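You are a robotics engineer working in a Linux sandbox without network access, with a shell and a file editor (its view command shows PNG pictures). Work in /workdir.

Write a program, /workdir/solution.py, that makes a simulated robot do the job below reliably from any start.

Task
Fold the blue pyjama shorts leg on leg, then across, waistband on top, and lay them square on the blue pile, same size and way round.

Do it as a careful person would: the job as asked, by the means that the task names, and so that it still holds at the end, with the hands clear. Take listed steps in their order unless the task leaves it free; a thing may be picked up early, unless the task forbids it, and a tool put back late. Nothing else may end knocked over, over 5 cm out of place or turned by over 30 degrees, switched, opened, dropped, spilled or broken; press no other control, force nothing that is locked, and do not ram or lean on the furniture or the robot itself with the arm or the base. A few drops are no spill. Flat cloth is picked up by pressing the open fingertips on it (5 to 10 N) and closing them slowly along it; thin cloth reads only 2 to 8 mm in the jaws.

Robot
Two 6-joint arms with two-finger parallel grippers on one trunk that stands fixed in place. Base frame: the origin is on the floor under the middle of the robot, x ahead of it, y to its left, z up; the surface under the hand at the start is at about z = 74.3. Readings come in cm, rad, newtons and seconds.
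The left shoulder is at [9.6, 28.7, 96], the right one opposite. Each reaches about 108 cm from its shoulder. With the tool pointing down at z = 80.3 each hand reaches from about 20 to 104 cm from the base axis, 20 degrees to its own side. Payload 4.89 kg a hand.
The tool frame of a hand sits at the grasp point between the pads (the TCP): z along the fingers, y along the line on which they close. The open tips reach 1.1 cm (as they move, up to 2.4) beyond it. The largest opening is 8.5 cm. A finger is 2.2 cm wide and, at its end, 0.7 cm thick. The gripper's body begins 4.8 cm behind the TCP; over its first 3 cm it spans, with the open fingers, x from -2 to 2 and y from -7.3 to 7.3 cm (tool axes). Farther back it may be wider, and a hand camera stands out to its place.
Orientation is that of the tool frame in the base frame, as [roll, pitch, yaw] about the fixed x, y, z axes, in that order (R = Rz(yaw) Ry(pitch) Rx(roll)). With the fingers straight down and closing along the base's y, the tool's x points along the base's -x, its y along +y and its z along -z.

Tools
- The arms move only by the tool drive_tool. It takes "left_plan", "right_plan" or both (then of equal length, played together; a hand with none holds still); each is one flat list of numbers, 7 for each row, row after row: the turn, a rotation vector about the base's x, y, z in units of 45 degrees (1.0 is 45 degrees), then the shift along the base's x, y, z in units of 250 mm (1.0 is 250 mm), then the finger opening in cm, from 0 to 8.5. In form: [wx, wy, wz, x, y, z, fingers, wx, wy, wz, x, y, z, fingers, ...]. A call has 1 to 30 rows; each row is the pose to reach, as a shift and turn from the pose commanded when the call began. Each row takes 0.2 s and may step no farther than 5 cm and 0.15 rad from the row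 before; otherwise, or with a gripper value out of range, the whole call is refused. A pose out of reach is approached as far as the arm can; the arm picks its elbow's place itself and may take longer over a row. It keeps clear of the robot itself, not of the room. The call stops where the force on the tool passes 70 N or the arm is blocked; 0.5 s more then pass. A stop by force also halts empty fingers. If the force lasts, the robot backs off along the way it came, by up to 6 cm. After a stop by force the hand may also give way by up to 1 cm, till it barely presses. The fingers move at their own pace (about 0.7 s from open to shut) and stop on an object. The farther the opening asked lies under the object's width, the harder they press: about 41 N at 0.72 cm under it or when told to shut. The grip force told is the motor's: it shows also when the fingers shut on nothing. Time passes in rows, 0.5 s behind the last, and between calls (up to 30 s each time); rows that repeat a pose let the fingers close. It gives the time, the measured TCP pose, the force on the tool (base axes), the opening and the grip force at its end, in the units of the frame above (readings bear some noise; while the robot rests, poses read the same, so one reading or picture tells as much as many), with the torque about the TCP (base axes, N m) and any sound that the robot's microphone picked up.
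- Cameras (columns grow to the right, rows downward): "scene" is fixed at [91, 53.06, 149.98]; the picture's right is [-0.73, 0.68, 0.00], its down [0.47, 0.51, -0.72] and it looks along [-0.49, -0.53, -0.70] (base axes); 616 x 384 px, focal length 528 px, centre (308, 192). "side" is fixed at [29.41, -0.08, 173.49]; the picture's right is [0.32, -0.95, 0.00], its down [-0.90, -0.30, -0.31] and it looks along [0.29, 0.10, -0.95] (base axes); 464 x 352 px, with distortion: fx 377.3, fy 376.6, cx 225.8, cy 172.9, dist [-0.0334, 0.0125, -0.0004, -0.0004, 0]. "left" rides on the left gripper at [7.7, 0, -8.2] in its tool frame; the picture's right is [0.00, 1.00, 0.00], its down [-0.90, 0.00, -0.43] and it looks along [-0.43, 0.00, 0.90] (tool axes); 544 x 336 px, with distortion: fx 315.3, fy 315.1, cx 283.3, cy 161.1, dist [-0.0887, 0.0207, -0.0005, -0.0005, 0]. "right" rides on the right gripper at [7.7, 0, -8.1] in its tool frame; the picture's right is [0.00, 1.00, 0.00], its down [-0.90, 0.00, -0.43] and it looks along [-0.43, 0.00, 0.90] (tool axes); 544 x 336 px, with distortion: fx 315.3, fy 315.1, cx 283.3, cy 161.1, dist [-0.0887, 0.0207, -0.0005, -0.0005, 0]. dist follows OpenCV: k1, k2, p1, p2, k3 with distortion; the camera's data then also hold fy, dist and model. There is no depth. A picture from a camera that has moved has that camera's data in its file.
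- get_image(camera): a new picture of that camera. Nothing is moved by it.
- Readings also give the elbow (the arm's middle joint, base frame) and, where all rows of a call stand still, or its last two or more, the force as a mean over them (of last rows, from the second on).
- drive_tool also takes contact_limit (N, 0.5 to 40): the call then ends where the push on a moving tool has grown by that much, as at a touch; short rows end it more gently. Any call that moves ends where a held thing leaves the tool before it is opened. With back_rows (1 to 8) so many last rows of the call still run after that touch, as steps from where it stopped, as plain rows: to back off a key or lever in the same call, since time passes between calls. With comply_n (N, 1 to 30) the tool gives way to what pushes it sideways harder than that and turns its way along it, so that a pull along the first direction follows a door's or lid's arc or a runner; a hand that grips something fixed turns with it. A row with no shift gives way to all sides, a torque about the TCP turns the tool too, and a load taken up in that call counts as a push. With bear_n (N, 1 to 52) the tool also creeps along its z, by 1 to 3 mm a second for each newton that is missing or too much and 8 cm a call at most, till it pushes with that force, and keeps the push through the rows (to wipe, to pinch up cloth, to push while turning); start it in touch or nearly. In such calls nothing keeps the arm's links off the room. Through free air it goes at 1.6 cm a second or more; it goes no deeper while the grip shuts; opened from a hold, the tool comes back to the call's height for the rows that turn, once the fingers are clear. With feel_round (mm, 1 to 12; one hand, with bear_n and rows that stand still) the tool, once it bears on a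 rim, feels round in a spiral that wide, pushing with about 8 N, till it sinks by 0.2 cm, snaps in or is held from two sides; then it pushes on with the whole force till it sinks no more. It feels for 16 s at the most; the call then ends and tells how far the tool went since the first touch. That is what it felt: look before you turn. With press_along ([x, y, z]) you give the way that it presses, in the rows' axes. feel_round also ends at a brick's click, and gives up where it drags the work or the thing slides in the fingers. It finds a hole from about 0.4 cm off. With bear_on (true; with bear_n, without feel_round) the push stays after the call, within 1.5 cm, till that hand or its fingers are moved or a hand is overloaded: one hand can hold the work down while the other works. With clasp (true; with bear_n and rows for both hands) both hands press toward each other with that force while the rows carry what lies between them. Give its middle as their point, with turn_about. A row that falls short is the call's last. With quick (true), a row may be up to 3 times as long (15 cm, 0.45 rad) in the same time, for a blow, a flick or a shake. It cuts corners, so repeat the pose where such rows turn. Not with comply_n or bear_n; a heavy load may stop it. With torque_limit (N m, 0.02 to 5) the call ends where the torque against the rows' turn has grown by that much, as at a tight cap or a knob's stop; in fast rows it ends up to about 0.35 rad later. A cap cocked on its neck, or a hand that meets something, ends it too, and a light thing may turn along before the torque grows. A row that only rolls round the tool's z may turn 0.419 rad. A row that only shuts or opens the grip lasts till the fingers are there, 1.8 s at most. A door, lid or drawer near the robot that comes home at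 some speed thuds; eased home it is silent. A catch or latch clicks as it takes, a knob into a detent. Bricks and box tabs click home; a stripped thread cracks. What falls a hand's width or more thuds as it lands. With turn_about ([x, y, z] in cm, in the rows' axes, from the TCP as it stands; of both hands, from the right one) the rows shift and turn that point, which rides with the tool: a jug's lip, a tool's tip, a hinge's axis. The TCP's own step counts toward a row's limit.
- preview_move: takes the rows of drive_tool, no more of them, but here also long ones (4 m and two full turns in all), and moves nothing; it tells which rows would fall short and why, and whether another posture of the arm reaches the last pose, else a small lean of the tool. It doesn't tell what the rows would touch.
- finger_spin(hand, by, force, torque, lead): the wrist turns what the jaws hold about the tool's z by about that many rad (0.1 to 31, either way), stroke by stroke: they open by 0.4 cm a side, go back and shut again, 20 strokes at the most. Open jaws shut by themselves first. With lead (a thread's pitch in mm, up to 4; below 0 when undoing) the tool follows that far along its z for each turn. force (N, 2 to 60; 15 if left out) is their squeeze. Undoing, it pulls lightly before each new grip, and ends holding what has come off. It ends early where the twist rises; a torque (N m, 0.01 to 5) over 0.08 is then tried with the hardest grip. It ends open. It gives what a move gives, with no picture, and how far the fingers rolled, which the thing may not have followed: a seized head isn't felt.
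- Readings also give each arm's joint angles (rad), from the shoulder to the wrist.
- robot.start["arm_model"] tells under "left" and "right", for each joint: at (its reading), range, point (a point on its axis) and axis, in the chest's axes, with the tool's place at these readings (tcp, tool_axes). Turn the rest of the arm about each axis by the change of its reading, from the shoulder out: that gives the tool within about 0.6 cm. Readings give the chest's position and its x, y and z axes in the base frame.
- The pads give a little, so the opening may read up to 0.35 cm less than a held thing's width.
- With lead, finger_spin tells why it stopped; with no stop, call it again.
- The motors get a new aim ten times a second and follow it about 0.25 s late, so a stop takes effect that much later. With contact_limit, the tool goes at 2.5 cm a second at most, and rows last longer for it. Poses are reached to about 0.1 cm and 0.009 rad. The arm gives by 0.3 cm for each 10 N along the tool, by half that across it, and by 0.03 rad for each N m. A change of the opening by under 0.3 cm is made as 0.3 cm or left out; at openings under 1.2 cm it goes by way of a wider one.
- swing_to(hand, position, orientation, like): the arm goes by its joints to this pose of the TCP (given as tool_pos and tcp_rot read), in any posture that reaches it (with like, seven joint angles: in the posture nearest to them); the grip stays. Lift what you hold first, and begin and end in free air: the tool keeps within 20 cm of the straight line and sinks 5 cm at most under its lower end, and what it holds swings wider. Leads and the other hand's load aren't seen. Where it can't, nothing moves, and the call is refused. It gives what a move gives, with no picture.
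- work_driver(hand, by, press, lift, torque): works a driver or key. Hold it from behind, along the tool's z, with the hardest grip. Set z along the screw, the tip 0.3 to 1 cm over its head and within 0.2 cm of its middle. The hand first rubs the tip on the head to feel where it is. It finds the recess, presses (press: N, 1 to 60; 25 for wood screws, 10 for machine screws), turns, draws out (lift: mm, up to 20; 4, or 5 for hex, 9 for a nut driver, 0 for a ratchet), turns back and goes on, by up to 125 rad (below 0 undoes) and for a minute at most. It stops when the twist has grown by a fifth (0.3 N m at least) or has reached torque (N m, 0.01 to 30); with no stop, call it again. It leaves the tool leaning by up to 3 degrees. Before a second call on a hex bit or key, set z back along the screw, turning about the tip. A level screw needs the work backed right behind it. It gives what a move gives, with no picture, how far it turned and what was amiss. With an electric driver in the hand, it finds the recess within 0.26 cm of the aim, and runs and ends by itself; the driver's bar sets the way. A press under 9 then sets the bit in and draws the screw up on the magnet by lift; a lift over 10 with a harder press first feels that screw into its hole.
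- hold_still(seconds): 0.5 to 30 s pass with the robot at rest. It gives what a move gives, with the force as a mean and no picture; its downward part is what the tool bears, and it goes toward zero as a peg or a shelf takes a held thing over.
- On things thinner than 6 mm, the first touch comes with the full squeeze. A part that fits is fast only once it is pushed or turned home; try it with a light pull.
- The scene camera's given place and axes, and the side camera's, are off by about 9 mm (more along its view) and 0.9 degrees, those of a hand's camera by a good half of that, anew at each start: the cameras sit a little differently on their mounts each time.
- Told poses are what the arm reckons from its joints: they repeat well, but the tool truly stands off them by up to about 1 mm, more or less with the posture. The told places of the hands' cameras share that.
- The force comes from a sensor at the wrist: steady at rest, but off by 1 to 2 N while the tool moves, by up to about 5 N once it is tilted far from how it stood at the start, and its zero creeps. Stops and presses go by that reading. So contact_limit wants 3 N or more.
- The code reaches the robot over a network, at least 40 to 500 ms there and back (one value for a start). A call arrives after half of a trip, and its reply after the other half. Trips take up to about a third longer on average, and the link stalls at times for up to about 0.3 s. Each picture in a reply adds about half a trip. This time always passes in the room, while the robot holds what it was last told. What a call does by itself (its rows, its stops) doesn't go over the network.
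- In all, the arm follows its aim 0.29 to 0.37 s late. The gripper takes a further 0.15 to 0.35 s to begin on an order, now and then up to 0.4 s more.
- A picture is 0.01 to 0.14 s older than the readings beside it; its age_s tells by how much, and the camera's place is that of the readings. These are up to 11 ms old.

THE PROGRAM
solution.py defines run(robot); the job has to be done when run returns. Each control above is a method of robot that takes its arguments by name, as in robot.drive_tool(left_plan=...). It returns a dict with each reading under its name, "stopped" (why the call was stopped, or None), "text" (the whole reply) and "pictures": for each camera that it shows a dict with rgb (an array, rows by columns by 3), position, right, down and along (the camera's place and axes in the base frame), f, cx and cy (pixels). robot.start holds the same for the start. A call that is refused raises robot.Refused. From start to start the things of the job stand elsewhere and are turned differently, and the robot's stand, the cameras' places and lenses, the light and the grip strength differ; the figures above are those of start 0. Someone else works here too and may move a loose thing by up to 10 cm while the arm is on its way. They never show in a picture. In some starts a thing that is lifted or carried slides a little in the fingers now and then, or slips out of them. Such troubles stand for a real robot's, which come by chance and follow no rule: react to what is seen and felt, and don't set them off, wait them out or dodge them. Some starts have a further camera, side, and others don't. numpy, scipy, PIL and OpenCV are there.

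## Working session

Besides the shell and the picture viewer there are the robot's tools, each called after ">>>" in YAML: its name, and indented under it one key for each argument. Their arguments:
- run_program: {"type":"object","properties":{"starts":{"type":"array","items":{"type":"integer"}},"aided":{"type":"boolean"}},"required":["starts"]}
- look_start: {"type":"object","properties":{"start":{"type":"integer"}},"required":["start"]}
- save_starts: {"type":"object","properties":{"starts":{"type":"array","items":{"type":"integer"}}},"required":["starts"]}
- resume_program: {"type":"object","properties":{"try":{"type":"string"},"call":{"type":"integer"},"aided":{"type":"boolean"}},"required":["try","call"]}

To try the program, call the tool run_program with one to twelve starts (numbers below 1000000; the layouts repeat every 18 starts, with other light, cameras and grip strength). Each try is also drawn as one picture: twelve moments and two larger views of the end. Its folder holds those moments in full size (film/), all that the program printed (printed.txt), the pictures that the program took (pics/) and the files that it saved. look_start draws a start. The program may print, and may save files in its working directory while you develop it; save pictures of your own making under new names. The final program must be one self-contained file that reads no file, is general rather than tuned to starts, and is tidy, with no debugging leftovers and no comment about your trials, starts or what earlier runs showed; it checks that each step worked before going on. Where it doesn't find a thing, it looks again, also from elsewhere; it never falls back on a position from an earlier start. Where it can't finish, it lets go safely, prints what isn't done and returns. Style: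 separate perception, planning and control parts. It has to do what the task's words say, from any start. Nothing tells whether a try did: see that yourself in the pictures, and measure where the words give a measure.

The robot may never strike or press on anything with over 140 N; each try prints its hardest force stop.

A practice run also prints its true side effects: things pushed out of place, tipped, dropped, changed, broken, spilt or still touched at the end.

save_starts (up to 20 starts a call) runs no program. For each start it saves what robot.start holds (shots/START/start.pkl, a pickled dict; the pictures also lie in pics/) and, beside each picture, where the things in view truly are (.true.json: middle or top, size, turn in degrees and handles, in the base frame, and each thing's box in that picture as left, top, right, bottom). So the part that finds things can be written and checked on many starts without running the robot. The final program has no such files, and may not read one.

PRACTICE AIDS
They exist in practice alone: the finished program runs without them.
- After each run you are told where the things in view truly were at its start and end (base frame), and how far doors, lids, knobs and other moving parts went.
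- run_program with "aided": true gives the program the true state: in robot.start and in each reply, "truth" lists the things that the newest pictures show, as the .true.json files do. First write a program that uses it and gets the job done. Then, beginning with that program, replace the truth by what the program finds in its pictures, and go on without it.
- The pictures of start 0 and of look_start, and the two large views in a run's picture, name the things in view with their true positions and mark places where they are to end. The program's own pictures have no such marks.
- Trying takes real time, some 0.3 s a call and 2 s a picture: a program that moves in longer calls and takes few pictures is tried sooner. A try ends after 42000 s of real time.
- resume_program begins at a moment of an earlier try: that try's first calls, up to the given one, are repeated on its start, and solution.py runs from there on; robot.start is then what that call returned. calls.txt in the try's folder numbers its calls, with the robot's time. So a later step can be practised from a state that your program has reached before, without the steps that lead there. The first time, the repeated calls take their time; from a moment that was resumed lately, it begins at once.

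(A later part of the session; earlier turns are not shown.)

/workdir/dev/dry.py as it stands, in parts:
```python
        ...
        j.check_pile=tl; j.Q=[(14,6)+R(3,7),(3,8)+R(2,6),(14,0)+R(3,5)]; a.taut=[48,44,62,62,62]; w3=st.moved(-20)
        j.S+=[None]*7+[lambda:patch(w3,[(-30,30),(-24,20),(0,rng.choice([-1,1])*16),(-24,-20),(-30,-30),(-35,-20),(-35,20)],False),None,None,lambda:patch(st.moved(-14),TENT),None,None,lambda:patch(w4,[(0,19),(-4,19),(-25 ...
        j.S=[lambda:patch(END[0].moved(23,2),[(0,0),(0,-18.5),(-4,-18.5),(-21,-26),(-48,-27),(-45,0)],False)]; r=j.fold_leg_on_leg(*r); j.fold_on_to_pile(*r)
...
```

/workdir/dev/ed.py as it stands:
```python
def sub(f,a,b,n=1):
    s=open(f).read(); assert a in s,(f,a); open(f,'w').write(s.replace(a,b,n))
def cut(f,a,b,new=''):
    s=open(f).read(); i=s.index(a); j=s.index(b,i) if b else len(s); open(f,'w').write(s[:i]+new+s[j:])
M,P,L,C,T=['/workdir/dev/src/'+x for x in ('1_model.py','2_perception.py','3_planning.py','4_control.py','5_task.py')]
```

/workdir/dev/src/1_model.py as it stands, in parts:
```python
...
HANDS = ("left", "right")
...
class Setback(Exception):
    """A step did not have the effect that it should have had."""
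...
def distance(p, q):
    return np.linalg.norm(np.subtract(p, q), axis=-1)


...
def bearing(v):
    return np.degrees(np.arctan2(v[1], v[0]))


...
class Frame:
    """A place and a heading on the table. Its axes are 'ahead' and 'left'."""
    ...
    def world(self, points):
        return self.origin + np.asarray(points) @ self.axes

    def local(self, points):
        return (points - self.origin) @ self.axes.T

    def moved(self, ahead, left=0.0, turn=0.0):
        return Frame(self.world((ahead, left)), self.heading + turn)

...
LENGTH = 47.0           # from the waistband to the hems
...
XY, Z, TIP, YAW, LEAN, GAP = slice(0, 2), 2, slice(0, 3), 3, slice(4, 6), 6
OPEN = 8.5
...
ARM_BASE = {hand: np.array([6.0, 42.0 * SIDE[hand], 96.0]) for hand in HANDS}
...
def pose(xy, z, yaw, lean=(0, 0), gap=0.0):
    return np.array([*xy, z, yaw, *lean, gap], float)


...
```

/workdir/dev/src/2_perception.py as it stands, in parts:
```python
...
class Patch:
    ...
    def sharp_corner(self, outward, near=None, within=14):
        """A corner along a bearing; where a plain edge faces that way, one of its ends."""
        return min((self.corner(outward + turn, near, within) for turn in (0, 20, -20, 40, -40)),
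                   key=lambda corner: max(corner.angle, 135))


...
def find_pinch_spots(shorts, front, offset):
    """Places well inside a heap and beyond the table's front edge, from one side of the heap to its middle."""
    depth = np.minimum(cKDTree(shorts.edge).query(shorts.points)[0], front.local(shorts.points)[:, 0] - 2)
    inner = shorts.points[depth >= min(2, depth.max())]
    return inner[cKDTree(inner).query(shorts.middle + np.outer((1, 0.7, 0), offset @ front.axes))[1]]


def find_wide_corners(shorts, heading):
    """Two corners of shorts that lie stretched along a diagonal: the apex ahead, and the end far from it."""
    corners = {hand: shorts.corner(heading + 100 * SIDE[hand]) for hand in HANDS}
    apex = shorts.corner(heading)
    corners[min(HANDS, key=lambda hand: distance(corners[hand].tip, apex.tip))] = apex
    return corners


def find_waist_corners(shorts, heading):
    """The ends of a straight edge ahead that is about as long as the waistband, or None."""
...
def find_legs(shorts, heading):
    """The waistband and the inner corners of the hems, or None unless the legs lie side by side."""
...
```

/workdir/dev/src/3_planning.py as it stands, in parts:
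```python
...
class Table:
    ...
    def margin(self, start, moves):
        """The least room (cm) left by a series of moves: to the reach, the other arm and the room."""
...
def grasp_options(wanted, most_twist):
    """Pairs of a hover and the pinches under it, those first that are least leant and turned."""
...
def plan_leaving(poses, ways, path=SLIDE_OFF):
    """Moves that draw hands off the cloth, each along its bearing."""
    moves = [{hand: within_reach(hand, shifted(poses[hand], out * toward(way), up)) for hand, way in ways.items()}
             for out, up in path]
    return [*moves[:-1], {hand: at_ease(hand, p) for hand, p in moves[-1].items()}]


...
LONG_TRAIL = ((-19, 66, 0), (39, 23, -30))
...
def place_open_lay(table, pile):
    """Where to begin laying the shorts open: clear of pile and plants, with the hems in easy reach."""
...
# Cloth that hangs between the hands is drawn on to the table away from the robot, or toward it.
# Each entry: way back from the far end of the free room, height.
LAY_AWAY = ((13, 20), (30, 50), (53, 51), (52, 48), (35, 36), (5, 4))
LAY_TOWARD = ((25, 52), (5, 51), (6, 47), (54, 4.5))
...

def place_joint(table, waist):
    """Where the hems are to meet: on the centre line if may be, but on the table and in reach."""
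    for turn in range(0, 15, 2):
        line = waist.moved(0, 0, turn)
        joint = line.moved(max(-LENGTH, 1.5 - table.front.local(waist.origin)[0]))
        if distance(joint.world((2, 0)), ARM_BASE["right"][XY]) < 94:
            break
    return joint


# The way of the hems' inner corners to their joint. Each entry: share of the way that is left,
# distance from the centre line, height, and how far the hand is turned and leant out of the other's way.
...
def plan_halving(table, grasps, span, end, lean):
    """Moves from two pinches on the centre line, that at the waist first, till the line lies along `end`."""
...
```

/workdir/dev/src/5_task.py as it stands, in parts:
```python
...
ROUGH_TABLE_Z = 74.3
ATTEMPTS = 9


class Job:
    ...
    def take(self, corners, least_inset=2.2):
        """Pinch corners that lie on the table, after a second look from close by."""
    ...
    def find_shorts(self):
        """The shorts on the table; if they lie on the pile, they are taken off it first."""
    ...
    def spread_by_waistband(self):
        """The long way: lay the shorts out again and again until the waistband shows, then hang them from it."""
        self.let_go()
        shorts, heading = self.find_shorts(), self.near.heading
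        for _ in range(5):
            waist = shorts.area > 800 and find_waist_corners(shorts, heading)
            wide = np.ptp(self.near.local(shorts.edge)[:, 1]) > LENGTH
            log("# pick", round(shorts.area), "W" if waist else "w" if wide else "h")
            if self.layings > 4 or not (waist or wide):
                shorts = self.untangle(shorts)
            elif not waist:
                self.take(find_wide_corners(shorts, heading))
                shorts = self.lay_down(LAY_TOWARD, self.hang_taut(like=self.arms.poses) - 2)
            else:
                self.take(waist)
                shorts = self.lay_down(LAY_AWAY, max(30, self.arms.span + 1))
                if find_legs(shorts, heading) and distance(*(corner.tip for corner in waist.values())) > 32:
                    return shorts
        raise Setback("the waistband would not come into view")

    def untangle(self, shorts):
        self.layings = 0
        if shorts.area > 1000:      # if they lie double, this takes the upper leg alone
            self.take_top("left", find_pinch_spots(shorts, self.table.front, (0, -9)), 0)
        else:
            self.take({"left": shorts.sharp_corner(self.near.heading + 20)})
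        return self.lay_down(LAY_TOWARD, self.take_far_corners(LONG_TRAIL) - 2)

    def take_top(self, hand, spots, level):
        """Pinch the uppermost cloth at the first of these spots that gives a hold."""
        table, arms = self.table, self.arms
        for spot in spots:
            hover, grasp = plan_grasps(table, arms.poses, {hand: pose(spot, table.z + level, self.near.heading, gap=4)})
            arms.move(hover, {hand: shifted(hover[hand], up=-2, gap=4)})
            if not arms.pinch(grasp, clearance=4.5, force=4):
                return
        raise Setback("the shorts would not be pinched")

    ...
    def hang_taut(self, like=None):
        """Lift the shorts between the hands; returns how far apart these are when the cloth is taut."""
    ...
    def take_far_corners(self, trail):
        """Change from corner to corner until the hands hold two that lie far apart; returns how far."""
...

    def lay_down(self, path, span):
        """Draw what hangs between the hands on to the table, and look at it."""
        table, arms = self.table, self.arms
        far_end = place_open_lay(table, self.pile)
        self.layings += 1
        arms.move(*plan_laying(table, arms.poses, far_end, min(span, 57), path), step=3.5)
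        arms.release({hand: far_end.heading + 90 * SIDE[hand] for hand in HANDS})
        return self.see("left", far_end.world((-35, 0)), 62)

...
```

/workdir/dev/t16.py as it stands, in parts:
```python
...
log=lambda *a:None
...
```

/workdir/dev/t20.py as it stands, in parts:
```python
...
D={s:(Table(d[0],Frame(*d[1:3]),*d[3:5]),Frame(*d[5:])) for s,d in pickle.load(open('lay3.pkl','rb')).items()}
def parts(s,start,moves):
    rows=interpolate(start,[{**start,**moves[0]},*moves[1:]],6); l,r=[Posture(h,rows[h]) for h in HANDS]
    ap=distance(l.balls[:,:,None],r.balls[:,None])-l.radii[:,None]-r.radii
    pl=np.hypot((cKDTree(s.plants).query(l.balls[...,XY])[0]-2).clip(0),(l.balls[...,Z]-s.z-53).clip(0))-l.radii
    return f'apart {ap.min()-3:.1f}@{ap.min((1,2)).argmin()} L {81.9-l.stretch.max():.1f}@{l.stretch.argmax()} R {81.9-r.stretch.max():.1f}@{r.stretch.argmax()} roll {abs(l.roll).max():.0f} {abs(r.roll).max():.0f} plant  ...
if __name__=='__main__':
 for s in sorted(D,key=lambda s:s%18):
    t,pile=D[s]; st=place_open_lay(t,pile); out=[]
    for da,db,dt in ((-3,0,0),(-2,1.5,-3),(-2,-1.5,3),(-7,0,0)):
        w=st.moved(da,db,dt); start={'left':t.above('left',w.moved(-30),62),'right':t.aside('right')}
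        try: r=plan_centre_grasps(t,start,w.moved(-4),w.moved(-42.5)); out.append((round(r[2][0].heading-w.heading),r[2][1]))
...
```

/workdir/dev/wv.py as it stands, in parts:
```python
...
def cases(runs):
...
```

```bash
cd /workdir/dev; cat > t21.py <<'E'
from t20 import *
for s,m in ((1024,(-3,0,0)),(1042,(-3,0,0)),(1032,(-2,-1.5,3)),(1031,(-2,1.5,-3))):
    t,pile=D[s]; st=place_open_lay(t,pile); w=st.moved(*m); ends=w.moved(-4),w.moved(-42.5); print(s,t.front.local(pile.world([(0,0),(-27,0)])).round().tolist(),t.front.local(ends[1].origin))
    wanted = {hand: pose(end.origin, t.z + 0.2, end.heading, gap=OPEN) for hand, end in zip(HANDS, ends)}
    o=list(grasp_options(wanted,0)); ok=[m for m in o if t.margin(m[0],m)>=0]; print(len(o),len(ok))
    if not ok:
        for m in sorted(o,key=lambda m:-t.margin(m[0],m))[:3]: print(parts(t,m[0],m),m[1])
    for hover,g in ok[:1]:
        print(g); waist, hem = (p[XY] for p in g.values()); span=39; R=[]
        for turn, left, lean,back in product((0, 10, 20, 30, 40), (-2, -4,-7), (0, 20,40,60),(0,5,10)):
            foot = Frame(hem, bearing(waist - hem)).moved(0, left, turn)
            overhang = -t.front.local(foot.world([(-7, 0), (-8, -23)]))[:, 0].min()
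            end = foot.moved(max(-back, overhang) + span / 2)
            moves = plan_halving(t, g, span, end, lean); moves+=plan_leaving(moves[-1], dict.fromkeys(HANDS, end.heading + 90))
            R.append((-t.margin(g,moves),turn,left,lean,back,round(overhang),parts(t,g,moves)))
        for r in sorted(R)[:6]: print(*r[1:])
        print(sum(r[0]<=0 for r in R),[r[1:5] for r in R if r[0]<=0][:25])
E
time python t21.py
```

```text
1024 [[49.0, -5.0], [22.0, 0.0]] [ 3.49 34.4 ]
0 0
1042 [[47.0, -6.0], [21.0, -0.0]] [ 4.44 32.8 ]
0 0
1032 [[41.0, -0.0], [15.0, -7.0]] [15.42 27.84]
32 0
apart 1.8@0 L 2.8@2 R 23.1@0 roll 15 28 plant 20.5 low [0.2, 4.8] n3 {'left': array([98.56, -1.32, 74.2 , -1.5 , 39.99, -1.05,  8.5 ]), 'right': array([60.07, -0.31, 73.4 , -1.5 ,  0.  , -0.  ,  8.5 ])}
apart 3.6@0 L 2.8@2 R 26.7@0 roll 15 29 plant 20.5 low [0.2, 4.9] n3 {'left': array([98.56, -1.32, 74.2 , -1.5 , 39.99, -1.05,  8.5 ]), 'right': array([60.07, -0.31, 73.6 , -1.5 , 10.  , -0.26,  8.5 ])}
apart 2.8@2 L 2.8@2 R 30.0@0 roll 15 30 plant 20.5 low [0.2, 3.7] n3 {'left': array([98.56, -1.32, 74.2 , -1.5 , 39.99, -1.05,  8.5 ]), 'right': array([60.07, -0.31, 73.8 , -1.5 , 19.99, -0.52,  8.5 ])}
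1031 [[38.0, 0.0], [12.0, -7.0]] [15.01 37.49]
80 0
apart -1.6@0 L 12.4@2 R 12.4@0 roll 7 66 plant 18.8 low [0.2, 0.2] n3 {'left': array([ 94.95,  11.43,  74.6 , -18.5 ,  37.93, -12.69,   8.5 ]), 'right': array([ 58.44,  23.65,  74.6 , -18.5 ,  37.93, -12.69,   8.5 ])}
apart -2.0@0 L 6.2@0 R 3.7@0 roll 8 54 plant 16.5 low [3.7, 4.8] n3 {'left': array([ 94.95,  11.43,  74.2 , -18.5 ,  18.97,  -6.35,   8.5 ]), 'right': array([ 58.44,  23.65,  74.2 , -18.5 , -18.97,   6.35,   8.5 ])}
apart -2.0@0 L 6.2@0 R 3.7@0 roll 8 126 plant 16.5 low [3.7, 3.7] n3 {'left': array([ 94.95,  11.43,  74.2 , -18.5 ,  18.97,  -6.35,   8.5 ]), 'right': array([ 58.44,  23.65,  74.2 , 161.5 , -18.97,   6.35,   8.5 ])}
real	0m1.788s
user	0m1.879s
sys	0m0.059s
```

```bash
cd /workdir/dev; cat > t21.py <<'E'
from t20 import *
from wv import cases
for n,j,vs,p,away in cases(['034','036','038']):
    if not away: continue
    t,pile=D[int(n.split(':')[1])]; st=place_open_lay(t,pile); w,tips=find_legs(p,t.front.heading); m=np.mean(list(tips.values()),0)
    print(n,t.front.local(st.origin).round(),st.local(w.origin).round(1),round(w.heading-st.heading),st.local(m).round(1),t.front.local(m).round(),distance(m,ARM_BASE['right'][XY]).round(1))
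E
python t21.py; grep -n 'lay_down' ../runs/038_start1042/log.txt | tail -5 | cut -c1-250; grep -n 'join_legs' ../runs/038_start1042/log.txt | tail -5 | cut -c1-250
```

```text
034:1009:140 [59. 28.] [-2.7  0.4] 0 [-47.5   0.1] [11. 33.] 73.4
034:1017:120 [57. 25.] [-2.3  0.2] 0 [-46.9   1.1] [12. 38.] 77.3
034:1022:126 [59. 25.] [-4.8  5.1] 12 [-49.8  -2.4] [10. 35.] 64.7
034:1022:166 [59. 25.] [-5.4  4.8] 11 [-49.6  -4.5] [10. 33.] 62.8
034:1022:206 [59. 25.] [-5.3  4.6] 11 [-49.6  -4.8] [10. 33.] 62.6
034:1022:246 [59. 25.] [-5.4  5.2] 14 [-49.2  -5.1] [10. 32.] 62.4
034:1022:286 [59. 25.] [-5.1  4.4] 11 [-49.6  -4.7] [10. 33.] 62.7
036:6:179 [60. 31.] [-3.1  0.7] 2 [-47.4   0.5] [13. 33.] 69.4
038:1027:290 [58. 24.] [-1.3 -1.4] 4 [-46.6  -6.1] [12. 30.] 69.9
038:1027:331 [58. 24.] [-1.5  0.1] -1 [-46.3   0.8] [14. 36.] 76.7
038:1029:231 [60. 32.] [-1.9  0.6] 0 [-45.4  -2.1] [14. 31.] 70.6
038:1032:331 [60. 30.] [-1.8 -0.6] 0 [-45.8   0.5] [14. 32.] 70.3
038:1034:435 [60. 32.] [-2.4 -0.1] 0 [-47.    1.2] [13. 35.] 72.7
038:1038:121 [54. 30.] [-1.7 -0.8] -2 [-47.6  -2.1] [ 6. 30.] 73.9
038:1038:210 [54. 30.] [-2.1  0.3] -1 [-45.6   3.7] [ 9. 35.] 79.5
038:1038:255 [54. 30.] [-2.7 -0. ] 0 [-47.8  -1.3] [ 6. 30.] 74.3
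038:1039:292 [65. 30.] [-2.5  0.5] 0 [-47.4   0.6] [18. 32.] 68.0
038:1040:129 [61. 29.] [-2.3 -0.6] -3 [-47.8  -0.2] [13. 34.] 65.3
038:1042:275 [50. 28.] [-0.2  0.7] 2 [-43.8   1.1] [ 6. 34.] 98.3
038:1043:174 [55. 36.] [-3.1 -0. ] 1 [-48.    0.2] [ 7. 35.] 77.8
256:270 t=561 legs:do/new/spread/new/take_hems/new/lay_down/move n=29 | l [ 57.57  60.69 126.06] F[-2.7 -8.2 -1. ] w0.39 g73.6 | r [ 52.19  27.66 125.78] F[ 0.6  8.5 -0.4] w0.39 g17.1 
257:271 t=568 legs:do/new/spread/new/take_hems/new/lay_down/move n=29 | l [87.81 56.34 79.9 ] F[-2.6 -9.5  1. ] w0.39 g74.0 | r [82.35 23.41 79.87] F[1.6 8.2 0.5] w0.39 g16.7 
258:272 t=569 legs:do/new/spread/new/take_hems/new/lay_down/release/move n=1 | l [87.89 56.76 79.79] F[-0.3 -0.2  0.3] w4.02 g0.1 | r [82.49 23.13 79.58] F[ 0.1 -1.6  0.3] w4.02 g0.0 
259:273 t=571 legs:do/new/spread/new/take_hems/new/lay_down/release/move n=6 | l [88.67 59.43 88.89] F[-0.7 -0.2 -0.7] w4.02 g0.0 | r [82.65 19.77 88.79] F[-0.1  0.1  0.3] w4.02 g0.2 
260:274 t=575 legs:do/new/spread/new/take_hems/new/lay_down/see/look_down/travel/move n=13 | l [ 48.29  44.79 127.03] F[-1.4  0.9 -1.1] w8.5 g0.0 | r [ 59.54  -7.4  101.84] F[-1.5 -0.6  0.1] w8.5 g0.0 
291:305 t=647 join:do/new/spread/new/join_legs/release/move n=1 | l [43.09 46.88 77.33] F[-2.6  0.7  0.8] w3.04 g0.1 | r [43.71 38.19 77.37] F[-2.1  0.9  1.1] w3.04 g0.0 
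292:306 t=650 join:do/new/spread/new/join_legs/release/move n=8 | l [42.13 53.3  86.59] F[-0.4  0.8  0.2] w3.04 g0.0 | r [43.78 31.02 86.7 ] F[-1.   0.5 -0.2] w3.0 g0.1 
293:307 t=653 join:do/new/spread/new/join_legs/see/look_down/travel/move n=10 | l [ 52.07  43.94 127.02] F[-1.6  0.6 -1.4] w8.5 g0.0 | r [ 59.57  -7.56 101.77] F[-1.5  0.1 -0.7] w8.46 g0.0 
294:309 t=654 join:do/new/spread/new/join_legs/see/look_down/travel/move n=4 | l [ 66.05  43.92 127.1 ] F[-2.   0.9 -1.4] w8.5 g0.2 | r [ 59.49  -7.42 101.78] F[-0.8 -0.2  0.1] w8.46 g0.0 
295:311 t=657 join:do/new/spread/new/join_legs/see/look_down/travel/move n=6 | l [ 46.07  55.91 126.99] F[-1.6  0.7 -0.7] w8.5 g0.0 | r [ 59.61  -7.44 101.74] F[-1.5  0.  -0.4] w8.46 g0.1 
```

```bash
cd /workdir/dev; for f in ../runs/038_*/log.txt; do grep 'lay_down/move' $f | awk -v f=${f:8:14} '{print f,$1,$0}' | sed -E 's/t=[0-9]+ legs[^ ]* n=[0-9]+//' | cut -c1-170; done | awk 'NR%1==0' | grep -E ' (7|8)[0-9]\.[0-9]* ?\] F' | head -40
cat > x3.py <<'E'
from ed import *
cut(T,'        shorts, heading = self.find_shorts(), self.near.heading','    def take_top','''        shorts, heading = self.find_shorts(), self.near.heading
        far_end = place_open_lay(self.table, self.pile)
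        for _ in range(5):
            waist = shorts.area > 800 and find_waist_corners(shorts, heading)
            wide = np.ptp(self.near.local(shorts.edge)[:, 1]) > LENGTH
            log("# pick", round(shorts.area), "W" if waist else "w" if wide else "h")
            if self.layings > 4 or not (waist or wide):
                shorts = self.lay_down(far_end, LAY_TOWARD, self.untangle(shorts) - 2)
            elif not waist:
                self.take(find_wide_corners(shorts, heading))
                shorts = self.lay_down(far_end, LAY_TOWARD, self.hang_taut(like=self.arms.poses) - 2)
            else:
                self.take(waist)
                span = self.arms.span
                log("span", span)
                shorts = self.lay_down(place_waistband(self.table, far_end), LAY_AWAY, max(29, span + STRETCH))
                if span > 29 and find_legs(shorts, heading):
                    return shorts
        raise Setback("the waistband would not come into view")

    def untangle(self, shorts):
        self.layings = 0
        if shorts.area > 1000:      # if they lie double, this takes the upper leg alone
            self.take_top("left", find_pinch_spots(shorts, self.table.front, (0, -9)), 0)
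        else:
            self.take({"left": shorts.sharp_corner(self.near.heading + 20)})
        return self.take_far_corners(LONG_TRAIL)

''')
sub(T,'ATTEMPTS = 9','ATTEMPTS = 9\nSTRETCH = 0.5')
sub(T,'def lay_down(self, path, span):','def lay_down(self, far_end, path, span):')
sub(T,'''        far_end = place_open_lay(table, self.pile)
        self.layings += 1''','''        self.layings += 1''')
sub(L,'LAY_AWAY = ((13, 20), (30, 50), (53, 51), (52, 48), (35, 36), (5, 4))','LAY_AWAY = ((10, 20), (27, 50), (50, 51), (49, 48), (32, 36), (2, 4))')
sub(L,'# Each entry: way back from the far end of the free room, height.','# Each entry: way back from where its far end is to lie, height.')
sub(L,"# The way of the hems' inner",'''def place_waistband(table, far_end):
    return place_joint(table, far_end.moved(-8)).moved(LENGTH)


# The way of the hems' inner''')
sub('dry.py','w4=st.moved(*((-3,0,0)+R(1,1,2)))','w4=place_waistband(j.table,st).moved(*R(1,1,2))')
sub('t20.py','((-3,0,0),(-2,1.5,-3),(-2,-1.5,3),(-7,0,0))','((0,0,0),(1.5,1.5,-3),(1.5,-1.5,3),(0,0,-2))')
sub('t20.py','w=st.moved(da','w=place_waistband(t,st).moved(da')
E
python x3.py; python t20.py
```

```text
038_start1026/ 262 262  | l [50.55 54.26 81.16] F[-0.1 -0.1 -0.9] w0.33 g26.7 | r [33.41 -0.06 81.17] F[ 1.1 -0.4 -0.3] w0.28 g26.9 
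038_start1026/ 281 281  | l [50.58 54.37 81.21] F[-0.1  0.1 -1. ] w0.4 g26.6 | r [33.39 -0.18 81.07] F[ 0.8 -1.4 -0.6] w0.4 g26.7 
038_start1026/ 300 300  | l [50.6  54.3  81.11] F[-0.1 -0.1 -1.5] w0.68 g12.0 | r [33.42 -0.06 81.07] F[ 1.2 -0.8 -0.4] w0.35 g26.8 
038_start1026/ 319 319  | l [50.55 54.32 81.26] F[-0.1  0.1 -0.8] w0.4 g26.1 | r [33.4  -0.14 81.19] F[ 1.4 -1.2 -1.1] w0.33 g27.0 
038_start1026/ 337 337  | l [50.51 54.13 81.17] F[-0.6 -0.1 -0.6] w0.68 g17.9 | r [33.49  0.09 81.09] F[ 1.1  0.3 -1. ] w0.45 g4.2 
038_start1027/ 251 251  | l [52.66 50.72 81.4 ] F[-1.4 -0.2 -0.5] w0.48 g15.7 | r [35.97 -3.82 81.42] F[ 1.4  1.5 -0.3] w0.4 g95.4 
038_start1027/ 269 269  | l [52.54 50.79 81.38] F[-0.8 -0.3 -0.6] w0.36 g40.5 | r [35.87 -3.79 81.36] F[ 1.8  1.4 -0.5] w0.44 g95.9 
038_start1027/ 285 285  | l [87.66 26.58 80.94] F[-4.1 -8.9 -0.6] w0.6 g13.9 | r [77.94 -5.34 81.03] F[ 3.8  9.5 -0.9] w0.24 g96.1 
038_start1027/ 327 327  | l [87.97 27.39 80.98] F[-4.2 -8.4 -0.4] w0.36 g95.5 | r [78.22 -4.23 80.97] F[ 4.1 10.2 -0.8] w0.48 g11.3 
038_start1029/ 189 189  | l [46.42 38.16 80.86] F[ 0.1 -1.   0.3] w0.25 g79.5 | r [ 48.53 -18.82  80.6 ] F[0.2 0.9 0.4] w0.25 g79.6 
038_start1029/ 212 212  | l [46.52 38.13 80.75] F[ 0.6 -0.3  0.4] w0.22 g79.4 | r [ 48.5  -18.82  80.64] F[0.7 0.4 0.7] w0.29 g79.3 
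038_start1029/ 227 227  | l [94.44 28.71 80.21] F[ -0.3 -12.1   0.4] w0.43 g23.8 | r [95.87 -5.19 80.23] F[-1.5 11.2  0.1] w0.4 g22.1 
038_start1031/ 348 348  | l [61.27 48.05 80.3 ] F[-0.5 -0.4 -0.5] w0.35 g23.6 | r [46.25 -5.97 80.32] F[ 1.2 -0.3 -0.6] w0.32 g5.9 
038_start1031/ 369 369  | l [59.37 41.4  80.27] F[-0.2 -0.7 -0.8] w0.4 g23.5 | r [48.13  0.76 80.27] F[ 1.3 -0.3 -0.6] w0.16 g23.5 
038_start1031/ 388 388  | l [60.14 44.3  80.23] F[-0.7 -1.  -0.9] w0.32 g23.4 | r [47.27 -2.18 80.33] F[ 1.4  0.2 -0.8] w0.45 g24.3 
038_start1031/ 410 410  | l [59.25 41.11 80.25] F[ 0.  -1.3 -0.7] w0.48 g23.6 | r [48.22  1.07 80.29] F[ 0.6 -0.6 -0.3] w0.32 g20.3 
038_start1031/ 428 428  | l [60.68 46.27 80.25] F[-0.7 -1.3 -0.6] w0.4 g5.2 | r [46.7  -4.18 80.24] F[ 0.4 -0.3 -0.6] w0.35 g23.0 
038_start1032/ 281 281  | l [53.05 32.63 79.87] F[ 0.2 -0.5 -0.4] w0.36 g10.5 | r [ 48.54 -24.24  79.96] F[1.  1.2 0.2] w0.44 g53.4 
038_start1032/ 304 304  | l [53.07 32.55 79.86] F[-0.3  0.2 -0.6] w0.52 g9.7 | r [ 48.6  -24.23  79.89] F[0.6 1.3 0.8] w0.2 g53.7 
038_start1032/ 327 327  | l [99.84 16.82 79.47] F[-2.4 -9.7 -0.6] w0.36 g12.9 | r [ 97.25 -16.04  79.42] F[ 0.6 10.1  0.9] w0.72 g17.3 
038_start1034/ 343 343  | l [44.35 40.75 81.14] F[ 0.4 -0.7 -0.7] w0.33 g73.4 | r [ 47.25 -16.18  80.97] F[-0.4 -0.7  0. ] w0.35 g73.7 
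038_start1034/ 365 365  | l [44.39 40.8  81.18] F[ 0.9 -0.3 -1. ] w0.4 g23.7 | r [ 47.22 -16.17  80.94] F[-0.1 -0.8 -0.4] w0.24 g73.6 
038_start1034/ 388 388  | l [44.22 40.67 81.16] F[ 0.2 -1.  -1. ] w0.48 g9.2 | r [ 47.24 -16.21  81.06] F[ 0.  -0.6 -0.3] w0.59 g12.9 
038_start1034/ 411 411  | l [44.32 40.69 81.13] F[ 0.8 -0.7 -1.4] w0.35 g73.2 | r [ 47.21 -16.22  81.02] F[ 0.4 -0.4 -0.2] w0.4 g13.8 
038_start1034/ 431 431  | l [92.37 31.6  80.53] F[ 0.  -3.3 -1. ] w0.48 g73.7 | r [94.41 -1.09 80.56] F[-1.5  2.6  0.2] w0.64 g8.7 
038_start1038/ 116 116  | l [96.38 34.08 80.04] F[  0.  -10.8   0.1] w0.55 g9.9 | r [98.02 -0.15 79.8 ] F[-1.6  9.7 -1.1] w0.4 g72.8 
038_start1038/ 190 190  | l [53.78 43.04 80.44] F[ 0.1 -1.   0. ] w0.29 g27.5 | r [ 57.22 -13.94  80.43] F[ 0.7  0.5 -0.4] w0.48 g14.5 
038_start1038/ 206 206  | l [96.51 32.33 80.01] F[-0.7 -1.4 -0.6] w0.59 g48.4 | r [97.97  1.57 79.68] F[-0.6 -0.1 -0.6] w0.48 g10.3 
038_start1038/ 250 250  | l [96.25 33.01 79.93] F[  0.4 -17.1  -0.7] w0.29 g72.5 | r [97.86  0.86 79.89] F[-1.6 15.7 -1. ] w0.44 g72.7 
038_start1038/ 379 379  | l [53.77 43.01 80.45] F[-0.4 -0.1 -0.4] w0.33 g72.4 | r [ 57.31 -13.92  80.42] F[ 0.2  0.  -0.8] w0.24 g26.9 
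038_start1039/ 248 248  | l [36.58 44.29 80.43] F[ 0.6 -0.6  0. ] w0.36 g4.9 | r [ 32.5  -12.66  80.29] F[-0.8 -0.1  0.4] w0.32 g41.1 
038_start1039/ 267 267  | l [36.62 44.38 80.48] F[0.4 0.1 0.2] w0.32 g40.9 | r [ 32.44 -12.63  80.17] F[-0.7 -0.8  0.2] w0.29 g4.6 
038_start1039/ 288 288  | l [83.62 29.47 79.81] F[-2.3 -5.7  1.2] w0.43 g41.0 | r [81.92 -3.07 79.68] F[-2.   6.   0.3] w0.43 g5.7 
038_start1039/ 417 417  | l [36.64 44.28 80.44] F[ 0.3 -0.5 -0.1] w0.32 g41.1 | r [ 32.5  -12.59  80.28] F[-0.8 -0.1  0.3] w0.36 g41.0 
038_start1040/ 125 125  | l [82.74 30.3  80.38] F[ -1.2 -10.6  -0.5] w0.41 g81.0 | r [83.03 -3.07 80.48] F[-1.3 11.8 -1.5] w0.35 g80.5 
038_start1042/ 193 193  | l [54.17 73.33 80.38] F[-0.1 -0.2  1.2] w0.35 g73.5 | r [45.77 17.57 80.45] F[ 0.7 -1.8  0.1] w0.2 g73.6 
038_start1042/ 213 213  | l [54.18 73.61 80.37] F[-0.6 -0.1  0.7] w0.35 g18.6 | r [45.77 17.19 80.44] F[ 0.3 -1.4 -0.4] w0.27 g73.3 
038_start1042/ 232 232  | l [54.04 72.21 80.4 ] F[ 0.1 -0.8  1.2] w0.31 g73.7 | r [45.97 18.71 80.35] F[ 0.1 -1.1  0.4] w0.43 g21.1 
038_start1042/ 253 253  | l [54.25 73.61 80.45] F[0.2 0.1 1.5] w0.39 g19.5 | r [45.73 17.2  80.36] F[ 0.9 -1.6  0.9] w0.31 g16.5 
038_start1042/ 271 271  | l [87.81 56.34 79.9 ] F[-2.6 -9.5  1. ] w0.39 g74.0 | r [82.35 23.41 79.87] F[1.6 8.2 0.5] w0.39 g16.7 
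0 1008 [27. -7.] [56. 25.] -10 (0, 60) (0, 60) (0, 40) (0, 60)
0 1026 [27. -7.] [58. 23.] -14 (0, 60) (0, 40) (0, 60) (0, 60)
1 1009 [ 29. -10.] [59. 28.] -6 (0, 40) (0, 60) (0, 40) (0, 60)
1 1027 [ 29. -11.] [58. 24.] -14 (0, 60) (10, 60) (0, 40) (10, 60)
2 1010 [ 25. -23.] [62. 30.] -2 (0, 0) (0, 0) (0, 0) (0, 0)
3 1011 [ 44. -23.] [60. 32.] -2 (10, 0) (10, 0) (10, 0) (10, 0)
3 1029 [ 44. -25.] [60. 32.] -2 (10, 0) (10, 0) (0, 40) (10, 0)
4 1012 [ 53. -10.] [53. 30.] -2 (30, 0) (40, 0) (30, 0) (30, 20)
4 1030 [ 53. -10.] [52. 31.] -2 (30, 0) (40, 0) (30, 0) (30, 0)
5 1013 [ 40. -12.] [60. 32.] -2 (20, 20) (30, 20) (20, 0) (20, 20)
5 1031 [ 40. -12.] [58. 26.] -10 (30, 40) (30, 40) (20, 20) (30, 40)
6 1014 [ 43. -27.] [60. 30.] -2 (10, 20) (20, 0) (20, 0) (10, 40)
6 6 [ 44. -28.] [60. 31.] -2 (0, 20) (10, 40) (10, 20) (10, 20)
6 1032 [ 43. -27.] [60. 30.] -2 (10, 20) (20, 0) (10, 20) (20, 0)
7 1015 [ 26. -11.] [60. 29.] -2 (0, 40) (0, 40) (0, 20) (0, 40)
8 1016 [ 44. -24.] [60. 32.] -2 (0, 0) (10, 0) (0, 0) (10, 0)
8 1034 [ 43. -22.] [60. 32.] -2 (0, 0) (10, 0) (0, 0) (0, 40)
9 1017 [ 41. -17.] [57. 25.] -14 (10, 40) (10, 60) (10, 20) (10, 40)
10 1018 [ 26. -15.] [62. 25.] -10 (0, 40) (0, 40) (0, 20) (0, 40)
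11 1019 [ 45. -14.] [57. 32.] 2 (10, 0) (20, 20) (10, 0) (10, 0)
12 1020 [ 52. -18.] [57. 27.] -10 (20, 0) (30, 20) (20, 0) (30, 0)
12 1038 [ 53. -18.] [54. 30.] -2 (10, 0) (20, 0) (10, 0) (20, 0)
13 1021 [ 23. -17.] [65. 31.] -2 (0, 20) (0, 20) (0, 0) (0, 20)
13 1039 [ 23. -16.] [65. 30.] -2 (0, 20) (0, 20) (0, 0) (0, 20)
14 1022 [ 32. -22.] [59. 25.] -14 (0, 20) (0, 40) (0, 0) (0, 40)
14 1040 [ 32. -22.] [61. 29.] -6 (0, 0) (0, 20) (0, 0) (0, 20)
16 1024 [39. 13.] [49. 36.] 2 X X (0, 60) X
16 1042 [40. 13.] [50. 28.] -6 X X (0, 60) X
17 1025 [ 50. -20.] [55. 36.] 2 (30, 0) (30, 0) (10, 20) (30, 0)
17 1043 [ 50. -20.] [55. 36.] 2 (30, 0) (30, 0) (20, 0) (30, 0)
```

```bash
cd /workdir/dev; cat > x3.py <<'E'
from ed import *
sub(L,'def place_joint(table, waist):','def place_joint(table, waist, reach=94):')
sub(L,'ARM_BASE["right"][XY]) < 94:','ARM_BASE["right"][XY]) < reach:')
sub(L,'place_joint(table, far_end.moved(-8)).moved','place_joint(table, far_end.moved(-8), reach=90).moved')
sub('t20.py',' for s in sorted(D,key=lambda s:s%18):',' for s in [int(x) for x in sys.argv[1:]] or sorted(D,key=lambda s:s%18):')
E
python x3.py; python t20.py 1024 1042; time python dry.py '[0,1,2,3]' 16 4 6 12 17 1 2>&1 | grep -v MARGIN | cut -c1-330
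```

```text
16 1024 [39. 13.] [49. 36.] 2 (0, 60) X (0, 40) (0, 60)
16 1042 [40. 13.] [50. 28.] -6 (0, 60) X (0, 60) (0, 60)
16 0 ok [-9. 34.] 2 ('left', 12, 60) (array([ 4. , -3.8]),) 194 ('left', 16, 60) 
16 1 ok [-9. 34.] 2 ('left', 11, 60) (array([ 4. , -3.8]),) 194 ('left', 15, 60) 
16 2 ok [-10.  32.] 2 ('left', 18, 60) (array([ 4. , -3.8]),) 197 ('left', 24, 60) 
16 3 FAIL the arms have no room for the next move [-9. 33.] 2 ('left', 23, 60) (array([ 4. , -3.8]),) 194 ['spread_by_waistband', 'untangle', 'take_far_corners', 'take_trailing_end'] none
4 0 ok [-4. 31.] -2 ('left', 28, 0) (array([ 4. , -3.8]),) 196 ('left', 28, 0) (array([ 4. , -3.8]),)
4 1 ok [-6. 32.] -2 ('left', 31, 0) (array([ 4. , -3.8]),) 197 ('left', 29, 0) (array([ 4. , -3.8]),)
4 2 ok [-5. 32.] -2 ('left', 29, 0) (array([ 4. , -3.8]),) 197 ('left', 26, 20) 
4 3 FAIL the arms have no room for the next move [-5. 32.] -2 ('left', 26, 0) (array([ 4. , -3.8]),) 195 ('left', 35, 0) ['fold_on_to_pile', 'plan_cross_grasps', 'plan_grasps', 'choose'] none
6 0 ok [ 3. 33.] -2 ('left', 8, 0) (array([-0.5, -2.9]),) 199 ('left', -2, 20) 
6 1 ok [ 3. 34.] -2 ('left', 3, 20) (array([-3. , -1.3]),) 195 ('left', 18, 0) (array([-3. , -1.3]),)
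6 2 ok [ 3. 34.] -2 ('left', 10, 0) (array([-1.5, -2.2]),) 200 
6 3 ok [ 3. 33.] -2 ('left', -4, 40) (array([ 0. , -3.2]),) 193 ('left', -3, 40) 
12 0 ok [ 2. 37.] -10 ('left', 10, 0) (array([ 4. , -3.8]),) 198 ('left', 10, 0) 
12 1 ok [ 3. 39.] -14 ('left', 12, 20) (array([ 4. , -3.8]),) 195 ('left', 17, 20) 
12 2 ok [ 2. 37.] -10 ('left', 10, 0) (array([ 2. , -3.8]),) 197 ('left', 12, 0) 
12 3 ok [ 2. 37.] -10 ('left', 14, 0) (array([ 4. , -3.8]),) 197 ('left', 17, 0) (array([ 4. , -3.8]),)
17 0 ok [-1. 30.] 2 ('left', 22, 0) (array([-4. , -0.6]),) 197 ('left', 12, 20) 
17 1 ok [-3. 34.] 2 ('left', 20, 20) (array([-6., -0.]),) 197 ('left', 22, 20) 
17 2 ok [-3. 34.] 2 ('left', 28, 0) (array([-4.5, -0.3]),) 197 ('left', 15, 20) 
17 3 ok [-3. 34.] 2 ('left', 29, 0) (array([-6.5, -0. ]),) 201 ('left', 21, 20) 
1 0 ok [-0. 41.] 6 ('left', 6, 60) (array([ 4. , -3.8]),) 197 ('left', 6, 60) (array([ 4. , -3.8]),)
1 1 ok [ 0. 41.] 6 ('left', 1, 60) (array([ 4. , -3.8]),) 198 ('left', 6, 60) (array([ 4. , -3.8]),)
1 2 ok [ 0. 41.] 6 ('left', 3, 60) (array([ 4. , -3.8]),) 197 ('left', 6, 60) (array([ 4. , -3.8]),)
1 3 FAIL the arms have no room for the next move [ 0. 41.] 6 ['join_legs', 'choose', 'choose'] m-0.6 apart 2.4@7/9 upper-cam str 22-37.6 54-62.1 roll 31 100 low 3.8
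real	1m26.830s
user	1m25.117s
sys	0m0.252s
```

```bash
cd /workdir; ls dev dev/src; wc -l dev/src/*
```

```text
dev:
a.txt
b.txt
base.py
chain.py
core.py
dry.py
e1.py
e10.py
e11.py
e12.py
e13.py
e14.py
e15.py
e16.py
e17.py
e18.py
e2.py
e3.py
e4.py
e5.py
e6.py
e7.py
e8.py
e9.py
ed.py
fin.py
gv.py
hook.py
hv.py
jv.py
last.py
lay.pkl
lay2.pkl
lay3.pkl
lg.py
lib.py
lib2.py
m.jpg
m.py
m1.jpg
m2.jpg
mk.py
mkr.py
o.py
off.py
ort.py
p.py
raw.py
sc.py
scene0.jpg
scene1.jpg
sd.py
sheet.py
side0.jpg
side1.jpg
src
src_009
src_011
src_029
src_030
src_032
src_033
src_034
src_036
src_037
src_038
t1.py
t10.py
t11.py
t12.py
t13.py
t14.py
t15.py
t16.py
t17.py
t18.py
t19.py
t2.py
t20.py
t21.py
t3.py
t4.py
t5.py
t6.py
t7.py
t8.py
t9.py
tail.py
truths.py
vis.py
why.py
wv.py
x.py
x2.py
x3.py

dev/src:
1_model.py
2_perception.py
3_planning.py
4_control.py
5_task.py
6_run.py
  170 dev/src/1_model.py
  365 dev/src/2_perception.py
  382 dev/src/3_planning.py
  144 dev/src/4_control.py
  396 dev/src/5_task.py
   11 dev/src/6_run.py
 1468 total
```

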